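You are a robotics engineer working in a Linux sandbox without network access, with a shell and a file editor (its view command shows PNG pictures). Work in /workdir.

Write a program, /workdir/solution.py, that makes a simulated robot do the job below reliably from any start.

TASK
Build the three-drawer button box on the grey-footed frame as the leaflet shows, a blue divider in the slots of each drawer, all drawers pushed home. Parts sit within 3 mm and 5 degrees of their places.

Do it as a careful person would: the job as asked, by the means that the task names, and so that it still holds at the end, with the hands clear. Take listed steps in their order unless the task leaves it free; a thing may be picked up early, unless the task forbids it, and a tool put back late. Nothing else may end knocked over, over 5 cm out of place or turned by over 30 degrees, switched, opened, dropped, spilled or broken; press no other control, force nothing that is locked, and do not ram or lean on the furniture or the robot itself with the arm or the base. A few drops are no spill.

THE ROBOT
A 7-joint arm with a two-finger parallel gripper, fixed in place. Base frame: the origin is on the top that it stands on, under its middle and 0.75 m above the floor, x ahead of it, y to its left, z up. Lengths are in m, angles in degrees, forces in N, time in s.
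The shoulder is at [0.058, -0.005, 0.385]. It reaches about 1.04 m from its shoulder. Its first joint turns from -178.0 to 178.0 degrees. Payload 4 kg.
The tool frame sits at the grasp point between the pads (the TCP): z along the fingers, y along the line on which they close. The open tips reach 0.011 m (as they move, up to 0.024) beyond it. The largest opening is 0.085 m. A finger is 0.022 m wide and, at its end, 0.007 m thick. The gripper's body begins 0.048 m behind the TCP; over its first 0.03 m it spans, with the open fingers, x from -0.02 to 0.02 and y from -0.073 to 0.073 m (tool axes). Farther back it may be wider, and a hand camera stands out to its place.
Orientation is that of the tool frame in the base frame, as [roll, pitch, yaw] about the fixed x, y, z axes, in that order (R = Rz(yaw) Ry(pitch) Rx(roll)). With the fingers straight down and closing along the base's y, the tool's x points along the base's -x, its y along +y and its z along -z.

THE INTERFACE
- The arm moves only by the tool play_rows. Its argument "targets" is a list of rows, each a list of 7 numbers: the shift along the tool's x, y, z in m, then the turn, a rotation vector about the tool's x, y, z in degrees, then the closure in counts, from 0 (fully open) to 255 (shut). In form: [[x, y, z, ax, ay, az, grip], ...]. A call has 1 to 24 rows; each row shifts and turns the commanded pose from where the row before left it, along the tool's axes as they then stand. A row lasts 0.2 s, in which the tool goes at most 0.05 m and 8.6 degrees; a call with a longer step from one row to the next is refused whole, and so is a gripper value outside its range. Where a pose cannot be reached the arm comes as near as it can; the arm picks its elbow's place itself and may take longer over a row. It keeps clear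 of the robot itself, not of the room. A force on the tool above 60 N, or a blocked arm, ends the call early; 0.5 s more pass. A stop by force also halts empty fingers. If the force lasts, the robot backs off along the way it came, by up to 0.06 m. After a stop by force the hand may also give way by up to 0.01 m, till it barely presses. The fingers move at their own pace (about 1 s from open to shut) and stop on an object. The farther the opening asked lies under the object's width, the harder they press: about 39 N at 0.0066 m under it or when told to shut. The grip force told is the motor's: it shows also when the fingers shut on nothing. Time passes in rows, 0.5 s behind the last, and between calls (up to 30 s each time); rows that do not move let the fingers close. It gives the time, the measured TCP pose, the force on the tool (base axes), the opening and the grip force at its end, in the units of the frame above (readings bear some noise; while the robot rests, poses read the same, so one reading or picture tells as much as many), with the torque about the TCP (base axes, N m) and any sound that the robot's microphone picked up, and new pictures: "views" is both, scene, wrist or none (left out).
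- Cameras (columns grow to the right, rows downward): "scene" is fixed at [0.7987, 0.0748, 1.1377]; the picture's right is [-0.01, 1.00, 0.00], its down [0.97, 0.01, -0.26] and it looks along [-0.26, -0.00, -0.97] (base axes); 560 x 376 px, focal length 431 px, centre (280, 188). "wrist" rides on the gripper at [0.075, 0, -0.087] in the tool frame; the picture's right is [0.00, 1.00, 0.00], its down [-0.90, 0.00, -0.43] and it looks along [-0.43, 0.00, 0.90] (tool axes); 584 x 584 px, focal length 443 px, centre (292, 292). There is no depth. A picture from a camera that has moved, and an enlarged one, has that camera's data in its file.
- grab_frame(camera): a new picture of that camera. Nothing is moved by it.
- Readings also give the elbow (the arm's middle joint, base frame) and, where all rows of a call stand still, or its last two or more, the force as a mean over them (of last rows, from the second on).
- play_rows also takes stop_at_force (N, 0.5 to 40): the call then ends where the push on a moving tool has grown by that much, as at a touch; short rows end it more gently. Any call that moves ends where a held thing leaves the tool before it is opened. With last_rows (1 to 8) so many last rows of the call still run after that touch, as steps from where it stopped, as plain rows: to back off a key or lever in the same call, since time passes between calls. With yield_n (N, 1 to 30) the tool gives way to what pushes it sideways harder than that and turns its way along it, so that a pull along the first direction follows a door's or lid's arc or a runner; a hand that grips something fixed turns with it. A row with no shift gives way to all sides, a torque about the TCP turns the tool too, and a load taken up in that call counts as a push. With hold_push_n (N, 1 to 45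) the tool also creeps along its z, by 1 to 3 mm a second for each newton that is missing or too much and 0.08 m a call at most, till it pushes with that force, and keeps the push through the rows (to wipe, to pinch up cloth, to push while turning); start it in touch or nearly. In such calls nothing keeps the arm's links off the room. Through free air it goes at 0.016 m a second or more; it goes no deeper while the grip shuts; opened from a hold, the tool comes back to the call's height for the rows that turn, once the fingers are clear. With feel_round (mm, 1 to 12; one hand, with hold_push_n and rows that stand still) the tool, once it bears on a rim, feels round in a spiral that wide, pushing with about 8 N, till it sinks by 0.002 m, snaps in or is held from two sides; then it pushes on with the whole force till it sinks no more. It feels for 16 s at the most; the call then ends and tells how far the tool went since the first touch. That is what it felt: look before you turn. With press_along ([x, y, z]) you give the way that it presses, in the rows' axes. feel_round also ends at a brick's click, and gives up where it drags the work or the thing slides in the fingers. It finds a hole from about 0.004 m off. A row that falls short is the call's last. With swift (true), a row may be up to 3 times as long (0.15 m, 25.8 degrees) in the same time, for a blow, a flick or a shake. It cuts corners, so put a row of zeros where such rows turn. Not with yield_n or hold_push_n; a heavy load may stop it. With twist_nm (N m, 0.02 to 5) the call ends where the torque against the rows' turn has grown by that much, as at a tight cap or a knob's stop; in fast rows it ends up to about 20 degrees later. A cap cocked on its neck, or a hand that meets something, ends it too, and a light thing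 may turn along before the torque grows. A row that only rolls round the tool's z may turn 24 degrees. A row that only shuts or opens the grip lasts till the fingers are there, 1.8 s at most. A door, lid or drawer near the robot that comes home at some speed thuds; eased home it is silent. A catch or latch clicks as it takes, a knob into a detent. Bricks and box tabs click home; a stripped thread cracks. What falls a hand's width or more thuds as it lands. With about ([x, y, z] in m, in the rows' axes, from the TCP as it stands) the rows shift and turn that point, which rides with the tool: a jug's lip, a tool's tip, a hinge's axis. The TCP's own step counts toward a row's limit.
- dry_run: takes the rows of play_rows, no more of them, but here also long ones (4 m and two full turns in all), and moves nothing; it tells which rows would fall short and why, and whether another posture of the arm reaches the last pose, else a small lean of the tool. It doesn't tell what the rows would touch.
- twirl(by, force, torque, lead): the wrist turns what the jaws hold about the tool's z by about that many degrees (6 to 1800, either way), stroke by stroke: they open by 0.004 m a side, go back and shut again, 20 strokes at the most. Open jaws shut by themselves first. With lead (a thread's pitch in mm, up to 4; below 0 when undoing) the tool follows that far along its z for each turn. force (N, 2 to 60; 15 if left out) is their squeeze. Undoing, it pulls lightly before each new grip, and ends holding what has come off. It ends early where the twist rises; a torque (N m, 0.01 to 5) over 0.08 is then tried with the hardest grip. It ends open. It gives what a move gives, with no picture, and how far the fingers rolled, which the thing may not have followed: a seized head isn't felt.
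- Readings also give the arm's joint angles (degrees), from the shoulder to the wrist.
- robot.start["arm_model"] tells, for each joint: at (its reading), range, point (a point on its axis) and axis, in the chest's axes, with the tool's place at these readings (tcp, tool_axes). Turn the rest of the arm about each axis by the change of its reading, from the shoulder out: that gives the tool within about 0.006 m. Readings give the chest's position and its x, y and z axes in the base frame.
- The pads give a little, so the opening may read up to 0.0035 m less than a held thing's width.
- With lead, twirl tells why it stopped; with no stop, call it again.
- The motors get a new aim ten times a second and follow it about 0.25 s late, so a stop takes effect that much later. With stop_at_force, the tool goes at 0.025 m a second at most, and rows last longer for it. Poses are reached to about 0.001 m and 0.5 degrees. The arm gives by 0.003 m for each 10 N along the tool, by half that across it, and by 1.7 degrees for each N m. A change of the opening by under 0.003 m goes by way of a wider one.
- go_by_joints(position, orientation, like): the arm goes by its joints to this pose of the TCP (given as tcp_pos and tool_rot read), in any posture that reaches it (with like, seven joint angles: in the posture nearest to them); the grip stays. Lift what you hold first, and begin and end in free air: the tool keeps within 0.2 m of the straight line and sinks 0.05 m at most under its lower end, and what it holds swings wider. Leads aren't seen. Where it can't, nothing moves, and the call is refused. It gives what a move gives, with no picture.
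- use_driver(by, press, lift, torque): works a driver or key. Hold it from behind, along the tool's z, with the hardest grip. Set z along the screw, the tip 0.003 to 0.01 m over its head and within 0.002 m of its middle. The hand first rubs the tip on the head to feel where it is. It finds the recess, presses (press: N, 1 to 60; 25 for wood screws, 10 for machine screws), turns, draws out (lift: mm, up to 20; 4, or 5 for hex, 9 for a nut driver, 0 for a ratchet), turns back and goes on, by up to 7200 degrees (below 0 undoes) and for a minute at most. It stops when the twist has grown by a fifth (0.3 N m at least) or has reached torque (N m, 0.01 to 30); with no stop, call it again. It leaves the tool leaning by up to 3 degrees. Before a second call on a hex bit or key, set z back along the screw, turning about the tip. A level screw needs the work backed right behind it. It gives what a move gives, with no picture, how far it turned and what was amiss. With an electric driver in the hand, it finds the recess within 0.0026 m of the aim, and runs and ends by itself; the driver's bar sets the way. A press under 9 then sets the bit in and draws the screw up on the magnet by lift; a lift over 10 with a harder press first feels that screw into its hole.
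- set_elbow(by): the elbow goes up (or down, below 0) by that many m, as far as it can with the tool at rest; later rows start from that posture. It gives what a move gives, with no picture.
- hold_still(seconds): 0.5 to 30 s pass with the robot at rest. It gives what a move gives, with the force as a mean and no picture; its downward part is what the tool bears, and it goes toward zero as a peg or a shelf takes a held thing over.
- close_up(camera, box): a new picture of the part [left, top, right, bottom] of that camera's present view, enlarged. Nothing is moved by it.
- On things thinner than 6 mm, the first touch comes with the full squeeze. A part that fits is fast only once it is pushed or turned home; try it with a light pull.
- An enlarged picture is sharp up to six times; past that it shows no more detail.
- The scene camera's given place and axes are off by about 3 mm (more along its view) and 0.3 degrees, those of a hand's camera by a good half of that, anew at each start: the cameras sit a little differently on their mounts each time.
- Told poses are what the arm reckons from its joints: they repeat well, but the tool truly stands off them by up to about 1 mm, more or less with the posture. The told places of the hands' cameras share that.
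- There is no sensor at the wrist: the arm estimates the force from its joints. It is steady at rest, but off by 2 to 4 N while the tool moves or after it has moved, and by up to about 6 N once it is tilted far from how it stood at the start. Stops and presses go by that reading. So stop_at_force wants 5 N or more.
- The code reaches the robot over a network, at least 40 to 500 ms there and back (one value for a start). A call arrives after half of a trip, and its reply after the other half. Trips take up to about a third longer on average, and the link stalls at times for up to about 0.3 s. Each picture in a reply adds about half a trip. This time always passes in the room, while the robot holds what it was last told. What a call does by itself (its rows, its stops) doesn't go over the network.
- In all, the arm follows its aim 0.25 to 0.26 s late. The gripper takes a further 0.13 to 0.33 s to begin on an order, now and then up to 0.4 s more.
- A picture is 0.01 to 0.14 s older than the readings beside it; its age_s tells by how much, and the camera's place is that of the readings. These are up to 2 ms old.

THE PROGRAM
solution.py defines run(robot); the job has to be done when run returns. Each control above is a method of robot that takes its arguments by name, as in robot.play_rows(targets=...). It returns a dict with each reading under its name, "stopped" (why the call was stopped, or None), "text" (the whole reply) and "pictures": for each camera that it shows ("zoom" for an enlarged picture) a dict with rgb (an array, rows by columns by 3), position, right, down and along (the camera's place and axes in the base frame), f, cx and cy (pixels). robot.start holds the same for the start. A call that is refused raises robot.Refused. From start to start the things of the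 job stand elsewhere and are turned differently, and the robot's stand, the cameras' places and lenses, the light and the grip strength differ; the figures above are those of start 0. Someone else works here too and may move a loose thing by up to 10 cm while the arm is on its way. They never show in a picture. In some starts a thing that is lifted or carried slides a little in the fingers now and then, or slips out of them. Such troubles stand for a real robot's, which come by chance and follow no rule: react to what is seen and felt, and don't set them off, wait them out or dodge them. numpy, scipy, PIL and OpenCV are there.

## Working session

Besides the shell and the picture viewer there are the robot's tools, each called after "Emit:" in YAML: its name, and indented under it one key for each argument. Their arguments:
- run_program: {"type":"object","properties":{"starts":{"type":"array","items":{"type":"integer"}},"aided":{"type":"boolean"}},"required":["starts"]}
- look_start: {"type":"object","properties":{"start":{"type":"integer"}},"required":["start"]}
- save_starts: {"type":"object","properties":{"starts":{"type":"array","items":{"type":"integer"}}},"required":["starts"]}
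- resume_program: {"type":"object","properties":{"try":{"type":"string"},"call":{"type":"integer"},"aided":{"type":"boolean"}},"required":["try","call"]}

Start 0 reads:
clock: 0.0
tcp_pos: [0.4756, -0.3124, 0.2696]
tool_rot: [180.0, -0.1, -180.0]
force: [0.0, 0.0, 0.0]
ft_torque: [0.0, 0.0, 0.0]
gripper_width: 0.0853
grasp_force: 0.1
joint angles: [-26.6, 35.7, 17.5, 83.5, -11.3, 62.5, -133.8]
elbow: [0.2791, -0.1159, 0.7251]
chest position: [-0.0, 0.0001, 0.3848]
chest axes: [[1.0, 0.0, 0.0], [0.0, 1.0, 0.0], [0.0, 0.0, 1.0]]
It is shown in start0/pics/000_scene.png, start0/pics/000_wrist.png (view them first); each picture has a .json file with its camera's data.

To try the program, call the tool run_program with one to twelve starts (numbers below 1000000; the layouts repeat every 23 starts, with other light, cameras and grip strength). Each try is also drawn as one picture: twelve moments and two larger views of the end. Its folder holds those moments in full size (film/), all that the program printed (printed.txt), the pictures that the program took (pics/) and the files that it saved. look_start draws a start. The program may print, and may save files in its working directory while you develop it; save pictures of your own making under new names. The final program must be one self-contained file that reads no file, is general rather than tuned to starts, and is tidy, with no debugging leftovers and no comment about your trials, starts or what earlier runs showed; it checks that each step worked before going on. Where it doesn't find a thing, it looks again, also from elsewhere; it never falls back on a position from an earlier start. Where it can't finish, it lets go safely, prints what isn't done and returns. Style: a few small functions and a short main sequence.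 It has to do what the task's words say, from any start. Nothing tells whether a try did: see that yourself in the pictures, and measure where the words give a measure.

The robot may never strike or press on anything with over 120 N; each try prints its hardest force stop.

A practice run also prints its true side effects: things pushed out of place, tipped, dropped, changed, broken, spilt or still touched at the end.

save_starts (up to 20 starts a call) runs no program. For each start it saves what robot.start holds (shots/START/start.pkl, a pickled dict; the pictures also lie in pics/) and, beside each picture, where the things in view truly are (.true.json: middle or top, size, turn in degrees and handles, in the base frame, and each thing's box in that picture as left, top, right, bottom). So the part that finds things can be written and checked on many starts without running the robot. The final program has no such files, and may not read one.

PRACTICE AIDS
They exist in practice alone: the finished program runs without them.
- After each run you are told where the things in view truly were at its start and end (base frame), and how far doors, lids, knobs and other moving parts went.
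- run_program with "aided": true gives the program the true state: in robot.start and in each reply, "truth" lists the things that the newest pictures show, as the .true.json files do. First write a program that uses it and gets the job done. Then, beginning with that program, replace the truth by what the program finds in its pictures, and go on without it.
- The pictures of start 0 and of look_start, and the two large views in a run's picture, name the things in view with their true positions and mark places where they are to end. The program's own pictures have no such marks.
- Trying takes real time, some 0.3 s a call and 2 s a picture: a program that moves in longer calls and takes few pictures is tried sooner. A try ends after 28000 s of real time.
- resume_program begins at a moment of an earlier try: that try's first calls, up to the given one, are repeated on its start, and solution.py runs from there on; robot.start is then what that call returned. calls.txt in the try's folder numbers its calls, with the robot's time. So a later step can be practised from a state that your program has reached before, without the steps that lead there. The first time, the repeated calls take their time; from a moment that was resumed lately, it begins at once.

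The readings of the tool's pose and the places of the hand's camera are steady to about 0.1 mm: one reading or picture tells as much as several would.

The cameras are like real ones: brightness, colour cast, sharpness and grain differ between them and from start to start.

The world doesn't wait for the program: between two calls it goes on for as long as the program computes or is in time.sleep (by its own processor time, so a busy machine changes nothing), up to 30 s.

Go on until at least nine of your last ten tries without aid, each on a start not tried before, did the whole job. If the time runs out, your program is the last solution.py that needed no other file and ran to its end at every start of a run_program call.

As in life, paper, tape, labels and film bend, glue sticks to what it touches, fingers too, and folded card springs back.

```bash
cd /workdir; ls -laR . | head -50; cat start0/pics/*.json
```

```text
.:
total 16
drwxr-xr-x  4 agent agent 4096 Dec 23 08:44 .
drwxr-xr-x 22 root  root  4096 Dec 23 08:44 ..
drwxr-xr-x  2 agent agent 4096 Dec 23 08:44 pics
drwxr-xr-x  3 agent agent 4096 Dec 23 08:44 start0

./pics:
total 8
drwxr-xr-x 2 agent agent 4096 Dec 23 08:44 .
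drwxr-xr-x 4 agent agent 4096 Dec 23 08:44 ..

./start0:
total 12
drwxr-xr-x 3 agent agent 4096 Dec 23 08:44 .
drwxr-xr-x 4 agent agent 4096 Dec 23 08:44 ..
drwxr-xr-x 2 agent agent 4096 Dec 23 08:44 pics

./start0/pics:
total 724
drwxr-xr-x 2 agent agent   4096 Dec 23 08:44 .
drwxr-xr-x 3 agent agent   4096 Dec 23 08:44 ..
-rw-r--r-- 1 agent agent    194 Jan  1  1970 000_scene.json
-rw-r--r-- 1 agent agent 319185 Jan  1  1970 000_scene.png
-rw-r--r-- 1 agent agent    198 Jan  1  1970 000_wrist.json
-rw-r--r-- 1 agent agent 405070 Jan  1  1970 000_wrist.png
{"position": [0.7987, 0.0748, 1.1377], "right": [-0.0099, 1.0, 0.0], "down": [0.966, 0.0095, -0.2583], "along": [-0.2583, -0.0025, -0.9661], "f": 431.4, "cx": 280.0, "cy": 188.0, "age_s": 0.034}{"position": [0.3991, -0.3116, 0.3579], "right": [-0.0001, 1.0, -0.0016], "down": [0.9032, 0.0008, 0.4294], "along": [0.4294, -0.0014, -0.9031], "f": 442.6, "cx": 292.0, "cy": 292.0, "age_s": 0.054}
```

View /workdir/start0/pics/000_scene.png

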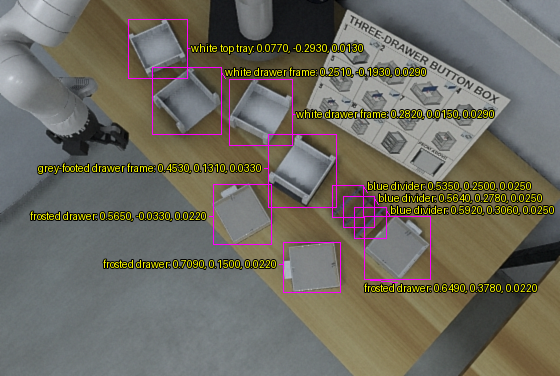

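View /workdir/start0/pics/000_wrist.png

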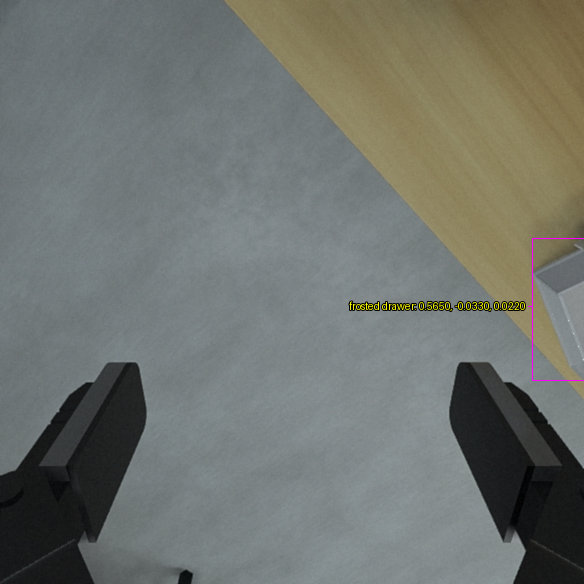

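Emit:
save_starts:
  starts: [0,1,2,3,4,5,6,7,8,9,10,11,12,13,14,15,16,17,18,19]

```text
shots/0: start.pkl, pics/000_scene.true.json, pics/000_wrist.true.json
shots/1: start.pkl, pics/000_scene.true.json, pics/000_wrist.true.json
shots/2: start.pkl, pics/000_scene.true.json, pics/000_wrist.true.json
shots/3: start.pkl, pics/000_scene.true.json, pics/000_wrist.true.json
shots/4: start.pkl, pics/000_scene.true.json, pics/000_wrist.true.json
shots/5: start.pkl, pics/000_scene.true.json, pics/000_wrist.true.json
shots/6: start.pkl, pics/000_scene.true.json, pics/000_wrist.true.json
shots/7: start.pkl, pics/000_scene.true.json, pics/000_wrist.true.json
shots/8: start.pkl, pics/000_scene.true.json, pics/000_wrist.true.json
shots/9: start.pkl, pics/000_scene.true.json, pics/000_wrist.true.json
shots/10: start.pkl, pics/000_scene.true.json, pics/000_wrist.true.json
shots/11: start.pkl, pics/000_scene.true.json, pics/000_wrist.true.json
shots/12: start.pkl, pics/000_scene.true.json, pics/000_wrist.true.json
shots/13: start.pkl, pics/000_scene.true.json, pics/000_wrist.true.json
shots/14: start.pkl, pics/000_scene.true.json, pics/000_wrist.true.json
shots/15: start.pkl, pics/000_scene.true.json, pics/000_wrist.true.json
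shots/16: start.pkl, pics/000_scene.true.json, pics/000_wrist.true.json
shots/17: start.pkl, pics/000_scene.true.json, pics/000_wrist.true.json
shots/18: start.pkl, pics/000_scene.true.json, pics/000_wrist.true.json
shots/19: start.pkl, pics/000_scene.true.json, pics/000_wrist.true.json
```

Emit:
look_start:
  start: 1

```text
clock: 0.0
tcp_pos: [0.4609, -0.287, 0.355]
tool_rot: [179.9, -0.1, 180.0]
force: [0.0, 0.0, 0.0]
ft_torque: [0.0, 0.0, 0.0]
gripper_width: 0.0853
grasp_force: 0.1
joint angles: [-23.5, 27.8, 19.7, 80.5, -9.4, 73.4, -136.2]
elbow: [0.24, -0.0841, 0.756]
chest position: [-0.0, -0.0, 0.3848]
chest axes: [[1.0, -0.0004, 0.0], [0.0004, 1.0, 0.0], [0.0, 0.0, 1.0]]
pictures: runs/002_start1/pics/000_scene.png, runs/002_start1/pics/000_wrist.png
```

```bash
cd /workdir; cat shots/0/pics/000_scene.true.json; ls shots/0 shots/0/pics; python3 -c "
import pickle
d=pickle.load(open('shots/0/start.pkl','rb'))
for k,v in d.items():
    if k!='pictures': print(k, v)
print({k:{a:(b if a!='rgb' else b.shape) for a,b in v.items()} for k,v in d['pictures'].items()})
"; nproc; free -g; python3 -V; pip list 2>/dev/null
```

```text
{"time_s": 0.0, "things": [{"name": "grey-footed drawer frame", "centre": [0.453, 0.131, 0.033], "size": [0.148, 0.124, 0.066], "yaw": -33.0, "tilt": 0, "foot_top_z": [0.0, 0.066], "box": [268, 134, 336, 207]}, {"name": "white drawer frame", "centre": [0.282, 0.015, 0.029], "size": [0.14, 0.12, 0.058], "yaw": 152.0, "tilt": 0, "foot_top_z": [0.0, 0.058], "box": [229, 79, 292, 145]}, {"name": "white drawer frame", "centre": [0.251, -0.193, 0.029], "size": [0.14, 0.12, 0.058], "yaw": 133.0, "tilt": 0, "foot_top_z": [0.0, 0.058], "box": [152, 67, 221, 134]}, {"name": "white top tray", "centre": [0.077, -0.293, 0.013], "size": [0.14, 0.12, 0.026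], "yaw": -152.0, "tilt": 0, "foot_top_z": [0.0, 0.026], "box": [128, 19, 187, 78]}, {"name": "frosted drawer", "centre": [0.649, 0.378, 0.022], "size": [0.11, 0.134, 0.043], "yaw": -132.0, "tilt": 0, "foot_top_z": [0.0, 0.043], "box": [364, 216, 430, 279]}, {"name": "blue divider", "centre": [0.535, 0.25, 0.025], "size": [0.003, 0.109, 0.038], "yaw": 45.0, "tilt": 0, "foot_top_z": [0.006, 0.044], "box": [332, 185, 363, 217]}, {"name": "frosted drawer", "centre": [0.565, -0.033, 0.022], "size": [0.11, 0.134, 0.043], "yaw": -59.0, "tilt": 0, "foot_top_z": [0.0, 0.043], "box": [213, 184, 271, 244]}, {"name": "blue divider", "centre": [0.564, 0.278, 0.025], "size": [0.003, 0.109, 0.038], "yaw": 45.0, "tilt": 0, "foot_top_z": [0.006, 0.044], "box": [343, 196, 374, 227]}, {"name": "frosted drawer", "centre": [0.709, 0.15, 0.022], "size": [0.11, 0.134, 0.043], "yaw": 7.0, "tilt": 0, "foot_top_z": [0.0, 0.043], "box": [283, 242, 340, 292]}, {"name": "blue divider", "centre": [0.592, 0.306, 0.025], "size": [0.003, 0.109, 0.038], "yaw": 45.0, "tilt": 0, "foot_top_z": [0.006, 0.044], "box": [354, 207, 386, 238]}]}shots/0:
pics
start.pkl

shots/0/pics:
000_scene.json
000_scene.png
000_scene.true.json
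000_wrist.json
000_wrist.png
000_wrist.true.json
stopped None
text clock: 0.0
tcp_pos: [0.4756, -0.3124, 0.2696]
tool_rot: [180.0, -0.1, -180.0]
force: [0.0, 0.0, 0.0]
ft_torque: [0.0, 0.0, 0.0]
gripper_width: 0.0853
grasp_force: 0.1
joint angles: [-26.6, 35.7, 17.5, 83.5, -11.3, 62.5, -133.8]
elbow: [0.2791, -0.1159, 0.7251]
chest position: [-0.0, 0.0001, 0.3848]
chest axes: [[1.0, 0.0, 0.0], [0.0, 1.0, 0.0], [0.0, 0.0, 1.0]]
clock 0.0
tcp_pos [0.4756, -0.3124, 0.2696]
tool_rot [180.0, -0.1, -180.0]
force [0.0, 0.0, 0.0]
ft_torque [0.0, 0.0, 0.0]
gripper_width 0.0853
grasp_force 0.1
joint angles [-26.6, 35.7, 17.5, 83.5, -11.3, 62.5, -133.8]
elbow [0.2791, -0.1159, 0.7251]
chest position [-0.0, 0.0001, 0.3848]
chest axes [[1.0, 0.0, 0.0], [0.0, 1.0, 0.0], [0.0, 0.0, 1.0]]
arm_model {'at': [-26.56, 35.71, 17.48, 83.51, -11.31, 62.55, -133.81], 'range': [[-175.0, 175.0], [-126.0, 126.0], [-175.0, 175.0], [2.0, 145.0], [-175.0, 175.0], [-117.0, 117.0], [-175.0, 175.0]], 'point': [[0.06, 0.0, -0.1283], [0.0576, -0.0048, 0.0], [0.1646, -0.0654, 0.1709], [0.2785, -0.1156, 0.3406], [0.4106, -0.2443, 0.2433], [0.4757, -0.3121, 0.1944], [0.4757, -0.3121, 0.027]], 'axis': [[0.0, 0.0, 1.0], [0.4471, 0.8945, 0.0], [-0.5221, 0.2609, -0.812], [0.6446, 0.7441, -0.1753], [-0.6139, 0.6405, 0.4614], [0.7215, 0.6925, -0.0014], [0.0013, 0.0007, 1.0]], 'slides': [False, False, False, False, False, False, False], 'tcp': [0.4755, -0.3122, -0.1151], 'tool_axes': [[-1.0, -0.0002, 0.0013], [-0.0002, 1.0, -0.0007], [-0.0013, -0.0007, -1.0]]}
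{'scene': {'position': array([0.7987, 0.0748, 1.1377]), 'right': array([-0.0099,  1.    ,  0.    ]), 'down': array([ 0.966 ,  0.0095, -0.2583]), 'along': array([-0.2583, -0.0025, -0.9661]), 'f': 431.4, 'cx': 280.0, 'cy': 188.0, 'age_s': 0.034, 'rgb': (376, 560, 3)}, 'wrist': {'position': array([ 0.3991, -0.3116,  0.3579]), 'right': array([-1.0e-04,  1.0e+00, -1.6e-03]), 'down': array([9.032e-01, 8.000e-04, 4.294e-01]), 'along': array([ 0.4294, -0.0014, -0.9031]), 'f': 442.6, 'cx': 292.0, 'cy': 292.0, 'age_s': 0.054, 'rgb': (584, 584, 3)}}
2
               total        used        free      shared  buff/cache   available
Mem:               3           0           3           0           0           3
Swap:              0           0           0
Python 3.13.15
```

View /workdir/runs/002_start1/pics/000_scene.png

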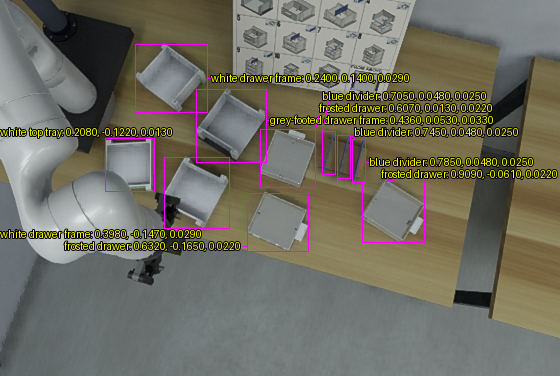

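Emit:
save_starts:
  starts: [20,21,22,23,24,25,26,27,28,29,30,31,32,33,34,35,36,37,38,39]

```text
shots/20: start.pkl, pics/000_scene.true.json, pics/000_wrist.true.json
shots/21: start.pkl, pics/000_scene.true.json, pics/000_wrist.true.json
shots/22: start.pkl, pics/000_scene.true.json, pics/000_wrist.true.json
shots/23: start.pkl, pics/000_scene.true.json, pics/000_wrist.true.json
shots/24: start.pkl, pics/000_scene.true.json, pics/000_wrist.true.json
shots/25: start.pkl, pics/000_scene.true.json, pics/000_wrist.true.json
shots/26: start.pkl, pics/000_scene.true.json, pics/000_wrist.true.json
shots/27: start.pkl, pics/000_scene.true.json, pics/000_wrist.true.json
shots/28: start.pkl, pics/000_scene.true.json, pics/000_wrist.true.json
shots/29: start.pkl, pics/000_scene.true.json, pics/000_wrist.true.json
shots/30: start.pkl, pics/000_scene.true.json, pics/000_wrist.true.json
shots/31: start.pkl, pics/000_scene.true.json, pics/000_wrist.true.json
shots/32: start.pkl, pics/000_scene.true.json, pics/000_wrist.true.json
shots/33: start.pkl, pics/000_scene.true.json, pics/000_wrist.true.json
shots/34: start.pkl, pics/000_scene.true.json, pics/000_wrist.true.json
shots/35: start.pkl, pics/000_scene.true.json, pics/000_wrist.true.json
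shots/36: start.pkl, pics/000_scene.true.json, pics/000_wrist.true.json
shots/37: start.pkl, pics/000_scene.true.json, pics/000_wrist.true.json
shots/38: start.pkl, pics/000_scene.true.json, pics/000_wrist.true.json
shots/39: start.pkl, pics/000_scene.true.json, pics/000_wrist.true.json
```

```bash
cd /workdir; mkdir -p dev; cat > dev/overview.py <<'E'
import pickle,json,numpy as np,cv2
ims=[]
for s in range(24):
    d=pickle.load(open(f'shots/{s}/start.pkl','rb'))
    p=d['pictures']['scene']
    t=json.load(open(f'shots/{s}/pics/000_scene.true.json'))
    print(s,p['position'],p['along'],p['f'],d['tcp_pos'],d['tool_rot'],d['pictures']['wrist']['f'])
    print('   ',' | '.join(f"{x['name'][:7]} {x['centre'][0]:.2f},{x['centre'][1]:.2f} {x['yaw']:.0f}" for x in t['things']))
    print('   ',set((x['name'],tuple(x['size'])) for x in t['things']))
    im=p['rgb'].copy(); cv2.putText(im,str(s),(5,20),0,0.7,(255,0,0),2)
    ims.append(im)
for k in range(4):
    m=np.vstack([np.hstack(ims[k*6+r*3:k*6+r*3+3]) for r in range(2)])
    cv2.imwrite(f'dev/ov{k}.png',m[...,::-1])
E
python3 dev/overview.py
```

```text
0 [0.7987 0.0748 1.1377] [-0.2583 -0.0025 -0.9661] 431.4 [0.4756, -0.3124, 0.2696] [180.0, -0.1, -180.0] 442.6
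    grey-fo 0.45,0.13 -33 | white d 0.28,0.01 152 | white d 0.25,-0.19 133 | white t 0.08,-0.29 -152 | frosted 0.65,0.38 -132 | blue di 0.54,0.25 45 | frosted 0.56,-0.03 -59 | blue di 0.56,0.28 45 | frosted 0.71,0.15 7 | blue di 0.59,0.31 45
    {('white top tray', (0.14, 0.12, 0.026)), ('white drawer frame', (0.14, 0.12, 0.058)), ('blue divider', (0.003, 0.109, 0.038)), ('frosted drawer', (0.11, 0.134, 0.043)), ('grey-footed drawer frame', (0.148, 0.124, 0.066))}
1 [ 0.6649 -0.2926  1.086 ] [-0.0544  0.1988 -0.9785] 420.3 [0.4609, -0.287, 0.355] [179.9, -0.1, 180.0] 442.6
    grey-fo 0.44,0.05 73 | white d 0.24,0.14 -22 | white d 0.40,-0.15 79 | white t 0.21,-0.12 109 | frosted 0.61,0.01 175 | blue di 0.70,0.05 0 | frosted 0.63,-0.17 81 | blue di 0.74,0.05 0 | frosted 0.91,-0.06 72 | blue di 0.79,0.05 0
    {('white top tray', (0.14, 0.12, 0.026)), ('white drawer frame', (0.14, 0.12, 0.058)), ('blue divider', (0.003, 0.109, 0.038)), ('frosted drawer', (0.11, 0.134, 0.043)), ('grey-footed drawer frame', (0.148, 0.124, 0.066))}
2 [ 0.7488 -0.1988  1.4323] [-0.1883  0.1025 -0.9768] 516.5 [0.4906, 0.0365, 0.3042] [-180.0, 0.0, 180.0] 442.6
    grey-fo 0.52,-0.04 -134 | white d 0.30,0.01 -41 | white d 0.38,-0.18 -67 | white t 0.22,-0.31 -157 | frosted 0.47,0.22 143 | blue di 0.57,0.28 45 | frosted 0.64,0.06 49 | blue di 0.60,0.31 45 | frosted 0.75,0.20 61 | blue di 0.63,0.34 45 | leaflet 0.27,0.34 60
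    {('white top tray', (0.14, 0.12, 0.026)), ('white drawer frame', (0.14, 0.12, 0.058)), ('blue divider', (0.003, 0.109, 0.038)), ('frosted drawer', (0.11, 0.134, 0.043)), ('grey-footed drawer frame', (0.148, 0.124, 0.066)), ('leaflet', (0.42, 0.193, 0.265))}
3 [0.7813 0.0215 1.0883] [-0.2931  0.1454 -0.945 ] 373.3 [0.2306, 0.3878, 0.3354] [180.0, 0.0, -179.9] 442.6
    grey-fo 0.43,0.25 158 | white d 0.30,0.12 35 | white d 0.48,0.02 16 | white t 0.29,-0.17 97 | frosted 0.56,0.43 55 | blue di 0.68,0.46 45 | frosted 0.70,0.29 -145 | blue di 0.70,0.49 45 | frosted 0.63,0.14 58 | blue di 0.73,0.52 45 | leaflet 0.40,0.59 39
    {('white top tray', (0.14, 0.12, 0.026)), ('white drawer frame', (0.14, 0.12, 0.058)), ('blue divider', (0.003, 0.109, 0.038)), ('frosted drawer', (0.11, 0.134, 0.043)), ('grey-footed drawer frame', (0.148, 0.124, 0.066)), ('leaflet', (0.42, 0.193, 0.265))}
4 [ 0.6995 -0.1237  1.1347] [-0.1883  0.152  -0.9703] 490.0 [0.5009, -0.2849, 0.2842] [180.0, 0.0, 180.0] 442.6
    grey-fo 0.39,0.12 -108 | white d 0.27,-0.06 17 | white d 0.44,-0.12 44 | white t 0.15,-0.27 -76 | frosted 0.49,0.27 50 | blue di 0.61,0.32 45 | frosted 0.65,0.13 52 | blue di 0.63,0.35 45 | frosted 0.79,0.27 100 | blue di 0.66,0.38 45
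    {('white top tray', (0.14, 0.12, 0.026)), ('white drawer frame', (0.14, 0.12, 0.058)), ('blue divider', (0.003, 0.109, 0.038)), ('frosted drawer', (0.11, 0.134, 0.043)), ('grey-footed drawer frame', (0.148, 0.124, 0.066))}
5 [ 0.6489 -0.0727  1.132 ] [-0.1047  0.1066 -0.9888] 467.7 [0.5629, -0.0547, 0.2893] [180.0, 0.0, -179.9] 442.6
    grey-fo 0.36,0.12 37 | white d 0.22,-0.05 43 | white d 0.37,-0.11 137 | white t 0.27,-0.25 126 | frosted 0.51,0.25 -98 | blue di 0.61,0.32 45 | frosted 0.55,-0.03 -33 | blue di 0.63,0.35 45 | frosted 0.81,0.34 135 | blue di 0.66,0.38 45
    {('white top tray', (0.14, 0.12, 0.026)), ('white drawer frame', (0.14, 0.12, 0.058)), ('blue divider', (0.003, 0.109, 0.038)), ('frosted drawer', (0.11, 0.134, 0.043)), ('grey-footed drawer frame', (0.148, 0.124, 0.066))}
6 [ 0.7588 -0.0169  1.0941] [-0.2562  0.0664 -0.9643] 480.7 [0.4223, 0.3417, 0.3139] [-180.0, 0.0, -180.0] 442.6
    grey-fo 0.39,0.15 132 | white d 0.27,0.01 48 | white d 0.40,-0.15 118 | white t 0.21,-0.25 65 | frosted 0.54,0.22 118 | blue di 0.61,0.32 45 | frosted 0.52,-0.03 -152 | blue di 0.63,0.35 45 | frosted 0.77,0.25 169 | blue di 0.66,0.38 45 | leaflet 0.29,0.43 44
    {('white top tray', (0.14, 0.12, 0.026)), ('white drawer frame', (0.14, 0.12, 0.058)), ('blue divider', (0.003, 0.109, 0.038)), ('frosted drawer', (0.11, 0.134, 0.043)), ('grey-footed drawer frame', (0.148, 0.124, 0.066)), ('leaflet', (0.42, 0.193, 0.265))}
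7 [ 0.7914 -0.0173  1.4983] [-0.2185  0.0653 -0.9736] 516.5 [0.5255, 0.1384, 0.3472] [180.0, 0.0, -179.9] 442.6
    grey-fo 0.44,0.04 -118 | white d 0.28,0.15 -84 | white d 0.31,-0.12 128 | white t 0.11,-0.23 85 | frosted 0.40,0.28 54 | blue di 0.54,0.39 45 | frosted 0.63,0.18 82 | blue di 0.56,0.42 45 | frosted 0.76,0.39 -27 | blue di 0.59,0.45 45
    {('white top tray', (0.14, 0.12, 0.026)), ('white drawer frame', (0.14, 0.12, 0.058)), ('blue divider', (0.003, 0.109, 0.038)), ('frosted drawer', (0.11, 0.134, 0.043)), ('grey-footed drawer frame', (0.148, 0.124, 0.066))}
8 [0.9118 0.6096 0.9515] [-0.4052 -0.2407 -0.882 ] 365.6 [0.1292, 0.5112, 0.2872] [179.9, 0.0, 180.0] 442.6
    grey-fo 0.54,0.24 -172 | white d 0.77,0.12 156 | white d 0.57,0.41 -81 | white t 0.79,0.38 -138 | frosted 0.37,0.18 90 | blue di 0.24,0.20 180 | frosted 0.35,0.37 -68 | blue di 0.20,0.20 180 | frosted 0.10,0.37 -75 | blue di 0.17,0.20 180
    {('white top tray', (0.14, 0.12, 0.026)), ('white drawer frame', (0.14, 0.12, 0.058)), ('blue divider', (0.003, 0.109, 0.038)), ('frosted drawer', (0.11, 0.134, 0.043)), ('grey-footed drawer frame', (0.148, 0.124, 0.066))}
9 [0.6325 0.4681 1.135 ] [-0.241  -0.0457 -0.9695] 395.5 [0.0707, 0.4329, 0.3389] [-180.0, -0.1, -180.0] 442.6
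    grey-fo 0.28,0.32 -72 | white d 0.27,0.13 -10 | white d 0.45,0.22 101 | white t 0.29,-0.05 68 | frosted 0.27,0.50 111 | blue di 0.25,0.66 90 | frosted 0.44,0.52 -18 | blue di 0.25,0.69 90 | frosted 0.39,0.74 -9 | blue di 0.25,0.73 90 | leaflet 0.02,0.61 99
    {('white top tray', (0.14, 0.12, 0.026)), ('white drawer frame', (0.14, 0.12, 0.058)), ('blue divider', (0.003, 0.109, 0.038)), ('frosted drawer', (0.11, 0.134, 0.043)), ('grey-footed drawer frame', (0.148, 0.124, 0.066)), ('leaflet', (0.42, 0.193, 0.265))}
10 [ 0.7848 -0.1282  1.1403] [-0.2461  0.1305 -0.9604] 461.5 [0.479, -0.0494, 0.3478] [179.9, 0.0, 180.0] 442.6
    grey-fo 0.38,0.10 18 | white d 0.24,-0.05 62 | white d 0.44,-0.12 54 | white t 0.13,-0.31 -107 | frosted 0.49,0.22 40 | blue di 0.61,0.32 45 | frosted 0.56,0.01 -160 | blue di 0.63,0.35 45 | frosted 0.72,0.21 -53 | blue di 0.66,0.38 45
    {('white top tray', (0.14, 0.12, 0.026)), ('white drawer frame', (0.14, 0.12, 0.058)), ('blue divider', (0.003, 0.109, 0.038)), ('frosted drawer', (0.11, 0.134, 0.043)), ('grey-footed drawer frame', (0.148, 0.124, 0.066))}
11 [0.4797 0.4904 1.0909] [ 0.0944 -0.1611 -0.9824] 452.0 [0.4505, 0.0938, 0.3536] [179.9, 0.1, 180.0] 442.6
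    grey-fo 0.62,0.12 6 | white d 0.82,0.13 173 | white d 0.69,0.31 -135 | white t 0.95,0.33 -33 | frosted 0.44,0.16 3 | blue di 0.29,0.15 180 | frosted 0.48,0.35 -178 | blue di 0.26,0.15 180 | frosted 0.26,0.33 118 | blue di 0.21,0.15 180 | leaflet 0.52,-0.12 -164
    {('white top tray', (0.14, 0.12, 0.026)), ('white drawer frame', (0.14, 0.12, 0.058)), ('blue divider', (0.003, 0.109, 0.038)), ('frosted drawer', (0.11, 0.134, 0.043)), ('grey-footed drawer frame', (0.148, 0.124, 0.066)), ('leaflet', (0.42, 0.193, 0.265))}
12 [0.658  0.5871 1.0881] [-0.2297 -0.189  -0.9547] 516.5 [0.5047, 0.1999, 0.3535] [180.0, 0.0, -180.0] 442.6
    grey-fo 0.40,0.29 99 | white d 0.20,0.08 102 | white d 0.39,0.10 178 | white t 0.43,-0.11 -63 | frosted 0.26,0.48 90 | blue di 0.25,0.60 90 | frosted 0.42,0.48 177 | blue di 0.25,0.65 90 | frosted 0.42,0.70 154 | blue di 0.25,0.69 90
    {('white top tray', (0.14, 0.12, 0.026)), ('white drawer frame', (0.14, 0.12, 0.058)), ('blue divider', (0.003, 0.109, 0.038)), ('frosted drawer', (0.11, 0.134, 0.043)), ('grey-footed drawer frame', (0.148, 0.124, 0.066))}
13 [ 0.7777 -0.1137  1.414 ] [-0.2192  0.1065 -0.9698] 516.5 [0.5498, 0.1233, 0.2666] [-180.0, 0.1, 179.9] 442.6
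    grey-fo 0.38,0.14 -51 | white d 0.30,0.00 38 | white d 0.45,-0.09 -148 | white t 0.15,-0.17 -146 | frosted 0.49,0.31 145 | blue di 0.61,0.32 45 | frosted 0.59,0.10 -163 | blue di 0.63,0.35 45 | frosted 0.77,0.22 59 | blue di 0.66,0.38 45 | leaflet 0.28,0.36 43
    {('white top tray', (0.14, 0.12, 0.026)), ('white drawer frame', (0.14, 0.12, 0.058)), ('blue divider', (0.003, 0.109, 0.038)), ('frosted drawer', (0.11, 0.134, 0.043)), ('grey-footed drawer frame', (0.148, 0.124, 0.066)), ('leaflet', (0.42, 0.193, 0.265))}
14 [0.6186 0.5995 1.1326] [-0.2602 -0.1798 -0.9487] 415.3 [-0.0406, 0.4579, 0.3454] [-180.0, 0.0, 180.0] 442.6
    grey-fo 0.26,0.29 -104 | white d 0.23,0.08 76 | white d 0.44,0.24 -15 | white t 0.47,-0.05 94 | frosted 0.27,0.49 -70 | blue di 0.25,0.60 90 | frosted 0.46,0.57 -83 | blue di 0.25,0.65 90 | frosted 0.21,0.79 -53 | blue di 0.25,0.69 90 | leaflet -0.01,0.46 77
    {('white top tray', (0.14, 0.12, 0.026)), ('white drawer frame', (0.14, 0.12, 0.058)), ('blue divider', (0.003, 0.109, 0.038)), ('frosted drawer', (0.11, 0.134, 0.043)), ('grey-footed drawer frame', (0.148, 0.124, 0.066)), ('leaflet', (0.42, 0.193, 0.265))}
15 [ 0.8253 -0.1443  1.1303] [-0.2748  0.1467 -0.9503] 492.0 [0.5379, -0.0838, 0.2721] [-179.9, 0.1, 179.9] 442.6
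    grey-fo 0.34,0.06 152 | white d 0.52,-0.04 29 | white d 0.35,-0.18 45 | white t 0.14,-0.27 -92 | frosted 0.53,0.21 60 | blue di 0.61,0.32 45 | frosted 0.68,0.11 -15 | blue di 0.63,0.35 45 | frosted 0.82,0.35 47 | blue di 0.66,0.38 45
    {('white top tray', (0.14, 0.12, 0.026)), ('white drawer frame', (0.14, 0.12, 0.058)), ('blue divider', (0.003, 0.109, 0.038)), ('frosted drawer', (0.11, 0.134, 0.043)), ('grey-footed drawer frame', (0.148, 0.124, 0.066))}
16 [0.6327 0.6852 1.0833] [-0.0651 -0.3407 -0.9379] 487.2 [0.5135, 0.1789, 0.3312] [180.0, 0.0, 180.0] 442.6
    grey-fo 0.53,0.18 10 | white d 0.72,0.22 74 | white d 0.66,0.39 -177 | white t 0.94,0.20 -140 | frosted 0.35,0.19 179 | blue di 0.24,0.20 180 | frosted 0.45,0.36 28 | blue di 0.20,0.20 180 | frosted 0.15,0.36 137 | blue di 0.17,0.20 180 | leaflet 0.45,-0.04 174
    {('white top tray', (0.14, 0.12, 0.026)), ('white drawer frame', (0.14, 0.12, 0.058)), ('blue divider', (0.003, 0.109, 0.038)), ('frosted drawer', (0.11, 0.134, 0.043)), ('grey-footed drawer frame', (0.148, 0.124, 0.066)), ('leaflet', (0.42, 0.193, 0.265))}
17 [0.5334 0.6829 1.0705] [-0.017  -0.3771 -0.926 ] 472.6 [0.4388, 0.2121, 0.2505] [180.0, 0.0, 180.0] 442.6
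    grey-fo 0.52,0.21 -179 | white d 0.79,0.40 88 | white d 0.53,0.37 86 | white t 0.92,0.18 -9 | frosted 0.35,0.14 -98 | blue di 0.24,0.20 180 | frosted 0.34,0.38 -154 | blue di 0.20,0.20 180 | frosted 0.11,0.37 83 | blue di 0.17,0.20 180 | leaflet 0.40,-0.08 -171
    {('white top tray', (0.14, 0.12, 0.026)), ('white drawer frame', (0.14, 0.12, 0.058)), ('blue divider', (0.003, 0.109, 0.038)), ('frosted drawer', (0.11, 0.134, 0.043)), ('grey-footed drawer frame', (0.148, 0.124, 0.066)), ('leaflet', (0.42, 0.193, 0.265))}
18 [0.9817 1.3131 1.4056] [-0.3585 -0.5287 -0.7694] 516.5 [0.5227, 0.1048, 0.3272] [180.0, -0.1, -179.8] 442.6
    grey-fo 0.26,0.33 167 | white d 0.20,0.11 -111 | white d 0.43,0.21 106 | white t 0.42,-0.14 89 | frosted 0.24,0.50 -18 | blue di 0.25,0.60 90 | frosted 0.43,0.47 -12 | blue di 0.25,0.65 90 | frosted 0.41,0.67 108 | blue di 0.25,0.69 90
    {('white top tray', (0.14, 0.12, 0.026)), ('white drawer frame', (0.14, 0.12, 0.058)), ('blue divider', (0.003, 0.109, 0.038)), ('frosted drawer', (0.11, 0.134, 0.043)), ('grey-footed drawer frame', (0.148, 0.124, 0.066))}
19 [ 0.6782 -0.1106  1.128 ] [-0.143   0.0864 -0.9859] 405.5 [0.3965, 0.2229, 0.3077] [180.0, 0.0, 180.0] 442.6
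    grey-fo 0.33,0.04 -108 | white d 0.54,-0.04 167 | white d 0.39,-0.18 -141 | white t 0.14,-0.24 152 | frosted 0.56,0.22 46 | blue di 0.61,0.32 45 | frosted 0.69,0.07 118 | blue di 0.63,0.35 45 | frosted 0.81,0.24 125 | blue di 0.66,0.38 45 | leaflet 0.28,0.38 48
    {('white top tray', (0.14, 0.12, 0.026)), ('white drawer frame', (0.14, 0.12, 0.058)), ('blue divider', (0.003, 0.109, 0.038)), ('frosted drawer', (0.11, 0.134, 0.043)), ('grey-footed drawer frame', (0.148, 0.124, 0.066)), ('leaflet', (0.42, 0.193, 0.265))}
20 [0.6183 0.5662 1.0826] [-0.1886 -0.2191 -0.9573] 450.5 [0.5375, 0.0777, 0.2906] [-180.0, 0.0, -180.0] 442.6
    grey-fo 0.24,0.38 -10 | white d 0.22,0.14 95 | white d 0.44,0.13 69 | white t 0.34,-0.07 139 | frosted 0.45,0.32 158 | blue di 0.25,0.60 90 | frosted 0.44,0.48 96 | blue di 0.25,0.65 90 | frosted 0.42,0.72 -56 | blue di 0.25,0.69 90
    {('white top tray', (0.14, 0.12, 0.026)), ('white drawer frame', (0.14, 0.12, 0.058)), ('blue divider', (0.003, 0.109, 0.038)), ('frosted drawer', (0.11, 0.134, 0.043)), ('grey-footed drawer frame', (0.148, 0.124, 0.066))}
21 [0.4523 0.5017 1.1227] [ 0.0896 -0.1744 -0.9806] 441.8 [0.4964, 0.1573, 0.2491] [-179.9, 0.0, -180.0] 442.6
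    grey-fo 0.58,0.24 172 | white d 0.75,0.24 93 | white d 0.56,0.40 169 | white t 0.97,0.21 43 | frosted 0.34,0.16 100 | blue di 0.24,0.20 -180 | frosted 0.38,0.37 -103 | blue di 0.20,0.20 -180 | frosted 0.19,0.38 135 | blue di 0.17,0.20 -180 | leaflet 0.46,-0.08 172
    {('white top tray', (0.14, 0.12, 0.026)), ('white drawer frame', (0.14, 0.12, 0.058)), ('blue divider', (0.003, 0.109, 0.038)), ('frosted drawer', (0.11, 0.134, 0.043)), ('grey-footed drawer frame', (0.148, 0.124, 0.066)), ('leaflet', (0.42, 0.193, 0.265))}
22 [0.7641 0.1236 1.1138] [-0.3738  0.1314 -0.9181] 458.2 [0.4026, 0.3618, 0.2969] [-179.8, 0.0, 179.8] 442.6
    grey-fo 0.24,0.26 -178 | white d 0.25,0.08 102 | white d 0.43,0.14 175 | white t 0.24,-0.15 -158 | frosted 0.34,0.48 68 | blue di 0.25,0.60 90 | frosted 0.42,0.31 80 | blue di 0.25,0.65 90 | frosted 0.44,0.74 -49 | blue di 0.25,0.69 90
    {('white top tray', (0.14, 0.12, 0.026)), ('white drawer frame', (0.14, 0.12, 0.058)), ('blue divider', (0.003, 0.109, 0.038)), ('frosted drawer', (0.11, 0.134, 0.043)), ('grey-footed drawer frame', (0.148, 0.124, 0.066))}
23 [ 0.7081 -0.0189  1.175 ] [-0.1683  0.073  -0.983 ] 443.6 [0.352, 0.2509, 0.2974] [-180.0, 0.0, 180.0] 442.6
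    grey-fo 0.45,0.13 -33 | white d 0.28,0.01 152 | white d 0.25,-0.19 133 | white t 0.08,-0.29 -152 | frosted 0.65,0.38 -132 | blue di 0.54,0.25 45 | frosted 0.56,-0.03 -59 | blue di 0.56,0.28 45 | frosted 0.71,0.15 7 | blue di 0.59,0.31 45 | leaflet 0.29,0.37 57
    {('white top tray', (0.14, 0.12, 0.026)), ('white drawer frame', (0.14, 0.12, 0.058)), ('blue divider', (0.003, 0.109, 0.038)), ('frosted drawer', (0.11, 0.134, 0.043)), ('grey-footed drawer frame', (0.148, 0.124, 0.066)), ('leaflet', (0.42, 0.193, 0.265))}
```

View /workdir/dev/ov0.png

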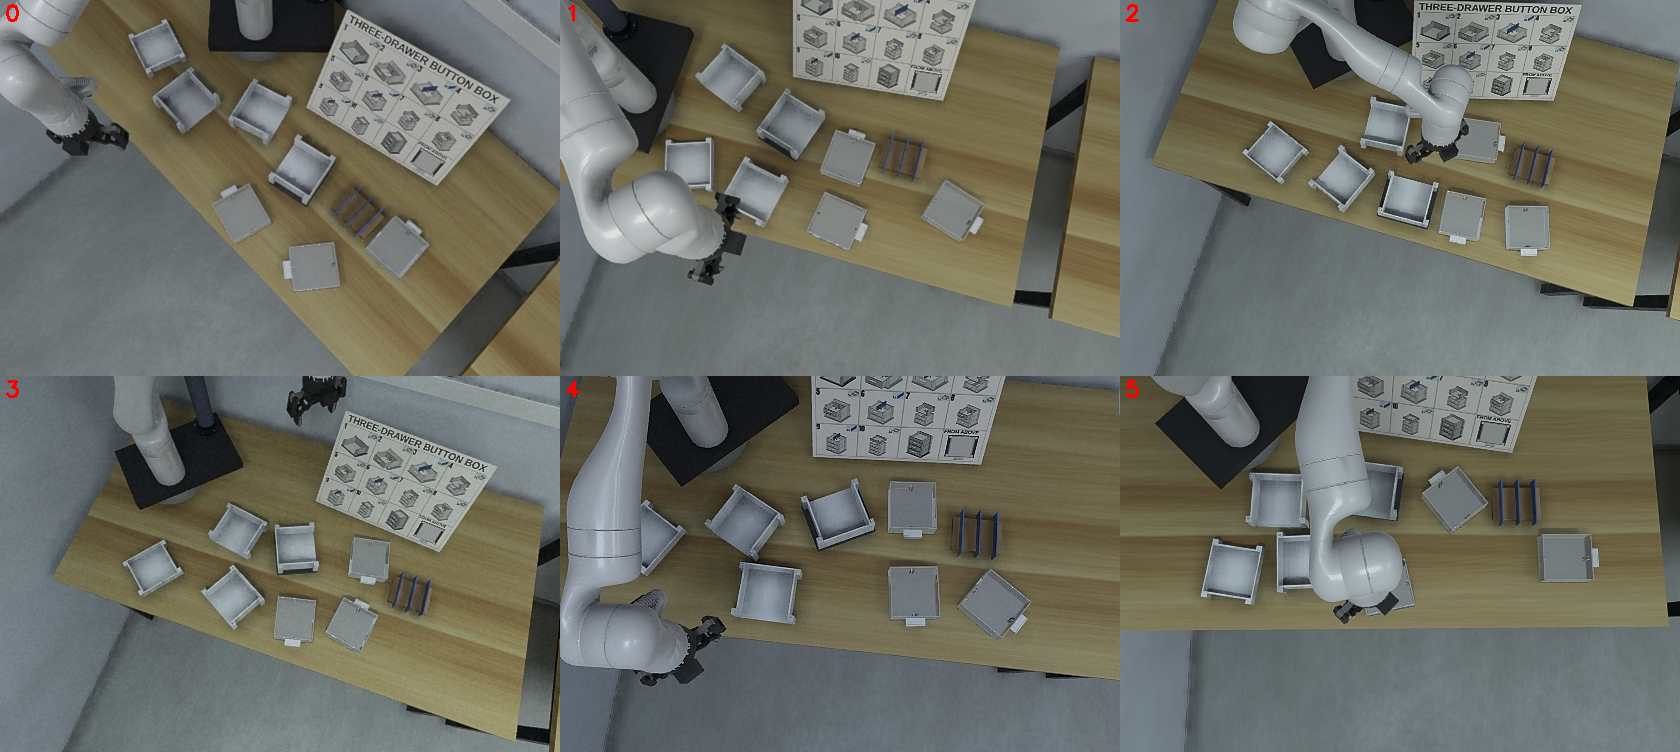

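View /workdir/dev/ov1.png

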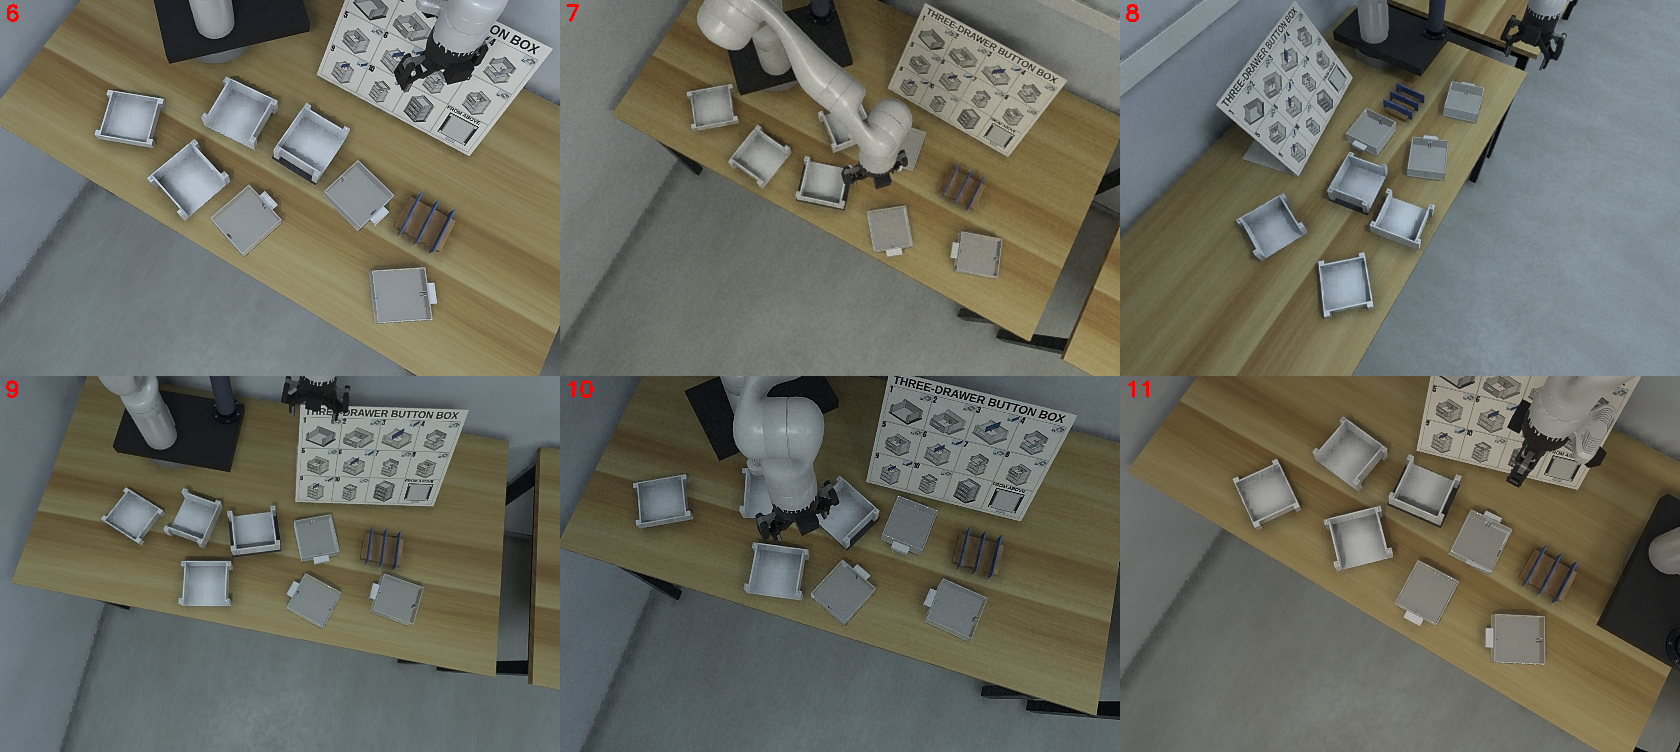

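View /workdir/dev/ov2.png

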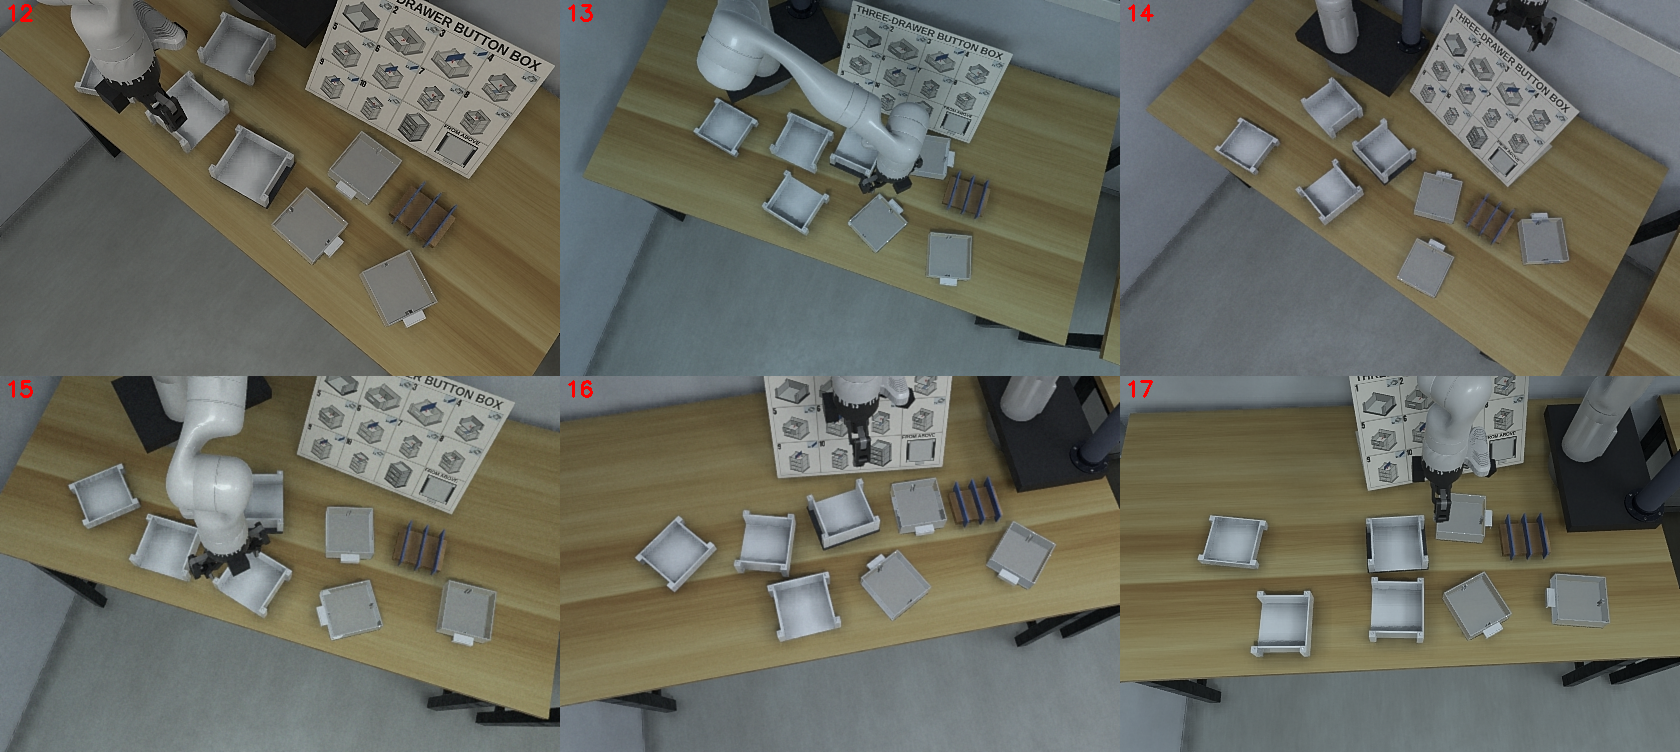

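View /workdir/dev/ov3.png

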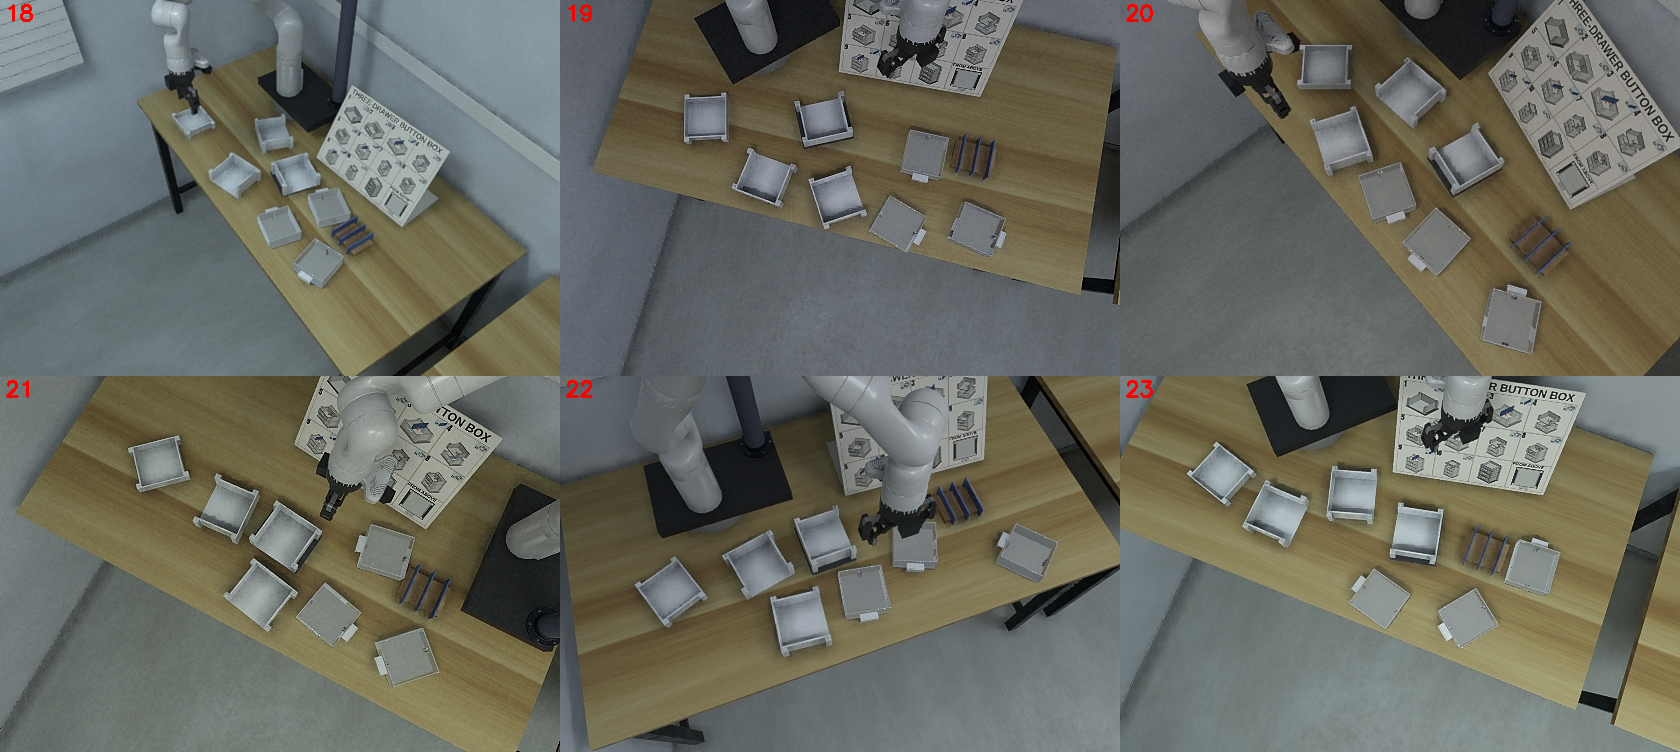

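```bash
cd /workdir; cat > solution.py <<'E'
import numpy as np, cv2, pickle
def save(r,name,key='zoom'):
    p=r['pictures'][key]
    cv2.imwrite(name+'.png',p['rgb'][...,::-1])
    print(name,{k:(v if k!='rgb' else v.shape) for k,v in p.items()})
def run(robot):
    print(robot.start.get('truth'))
    print([a for a in dir(robot) if not a.startswith('_')])
    r=robot.close_up(camera='scene',box=[300,0,520,190]); save(r,'z_leaf'); print(r['text'])
    for i,b in enumerate([[335,20,425,110],[400,60,490,150],[310,60,400,150],[370,105,460,195],[260,125,345,210],[275,230,350,305],[325,175,400,250],[120,10,200,90],[220,70,300,150]]):
        r=robot.close_up(camera='scene',box=b); save(r,f'z_{i}')
E
```

```text
(no output)
```

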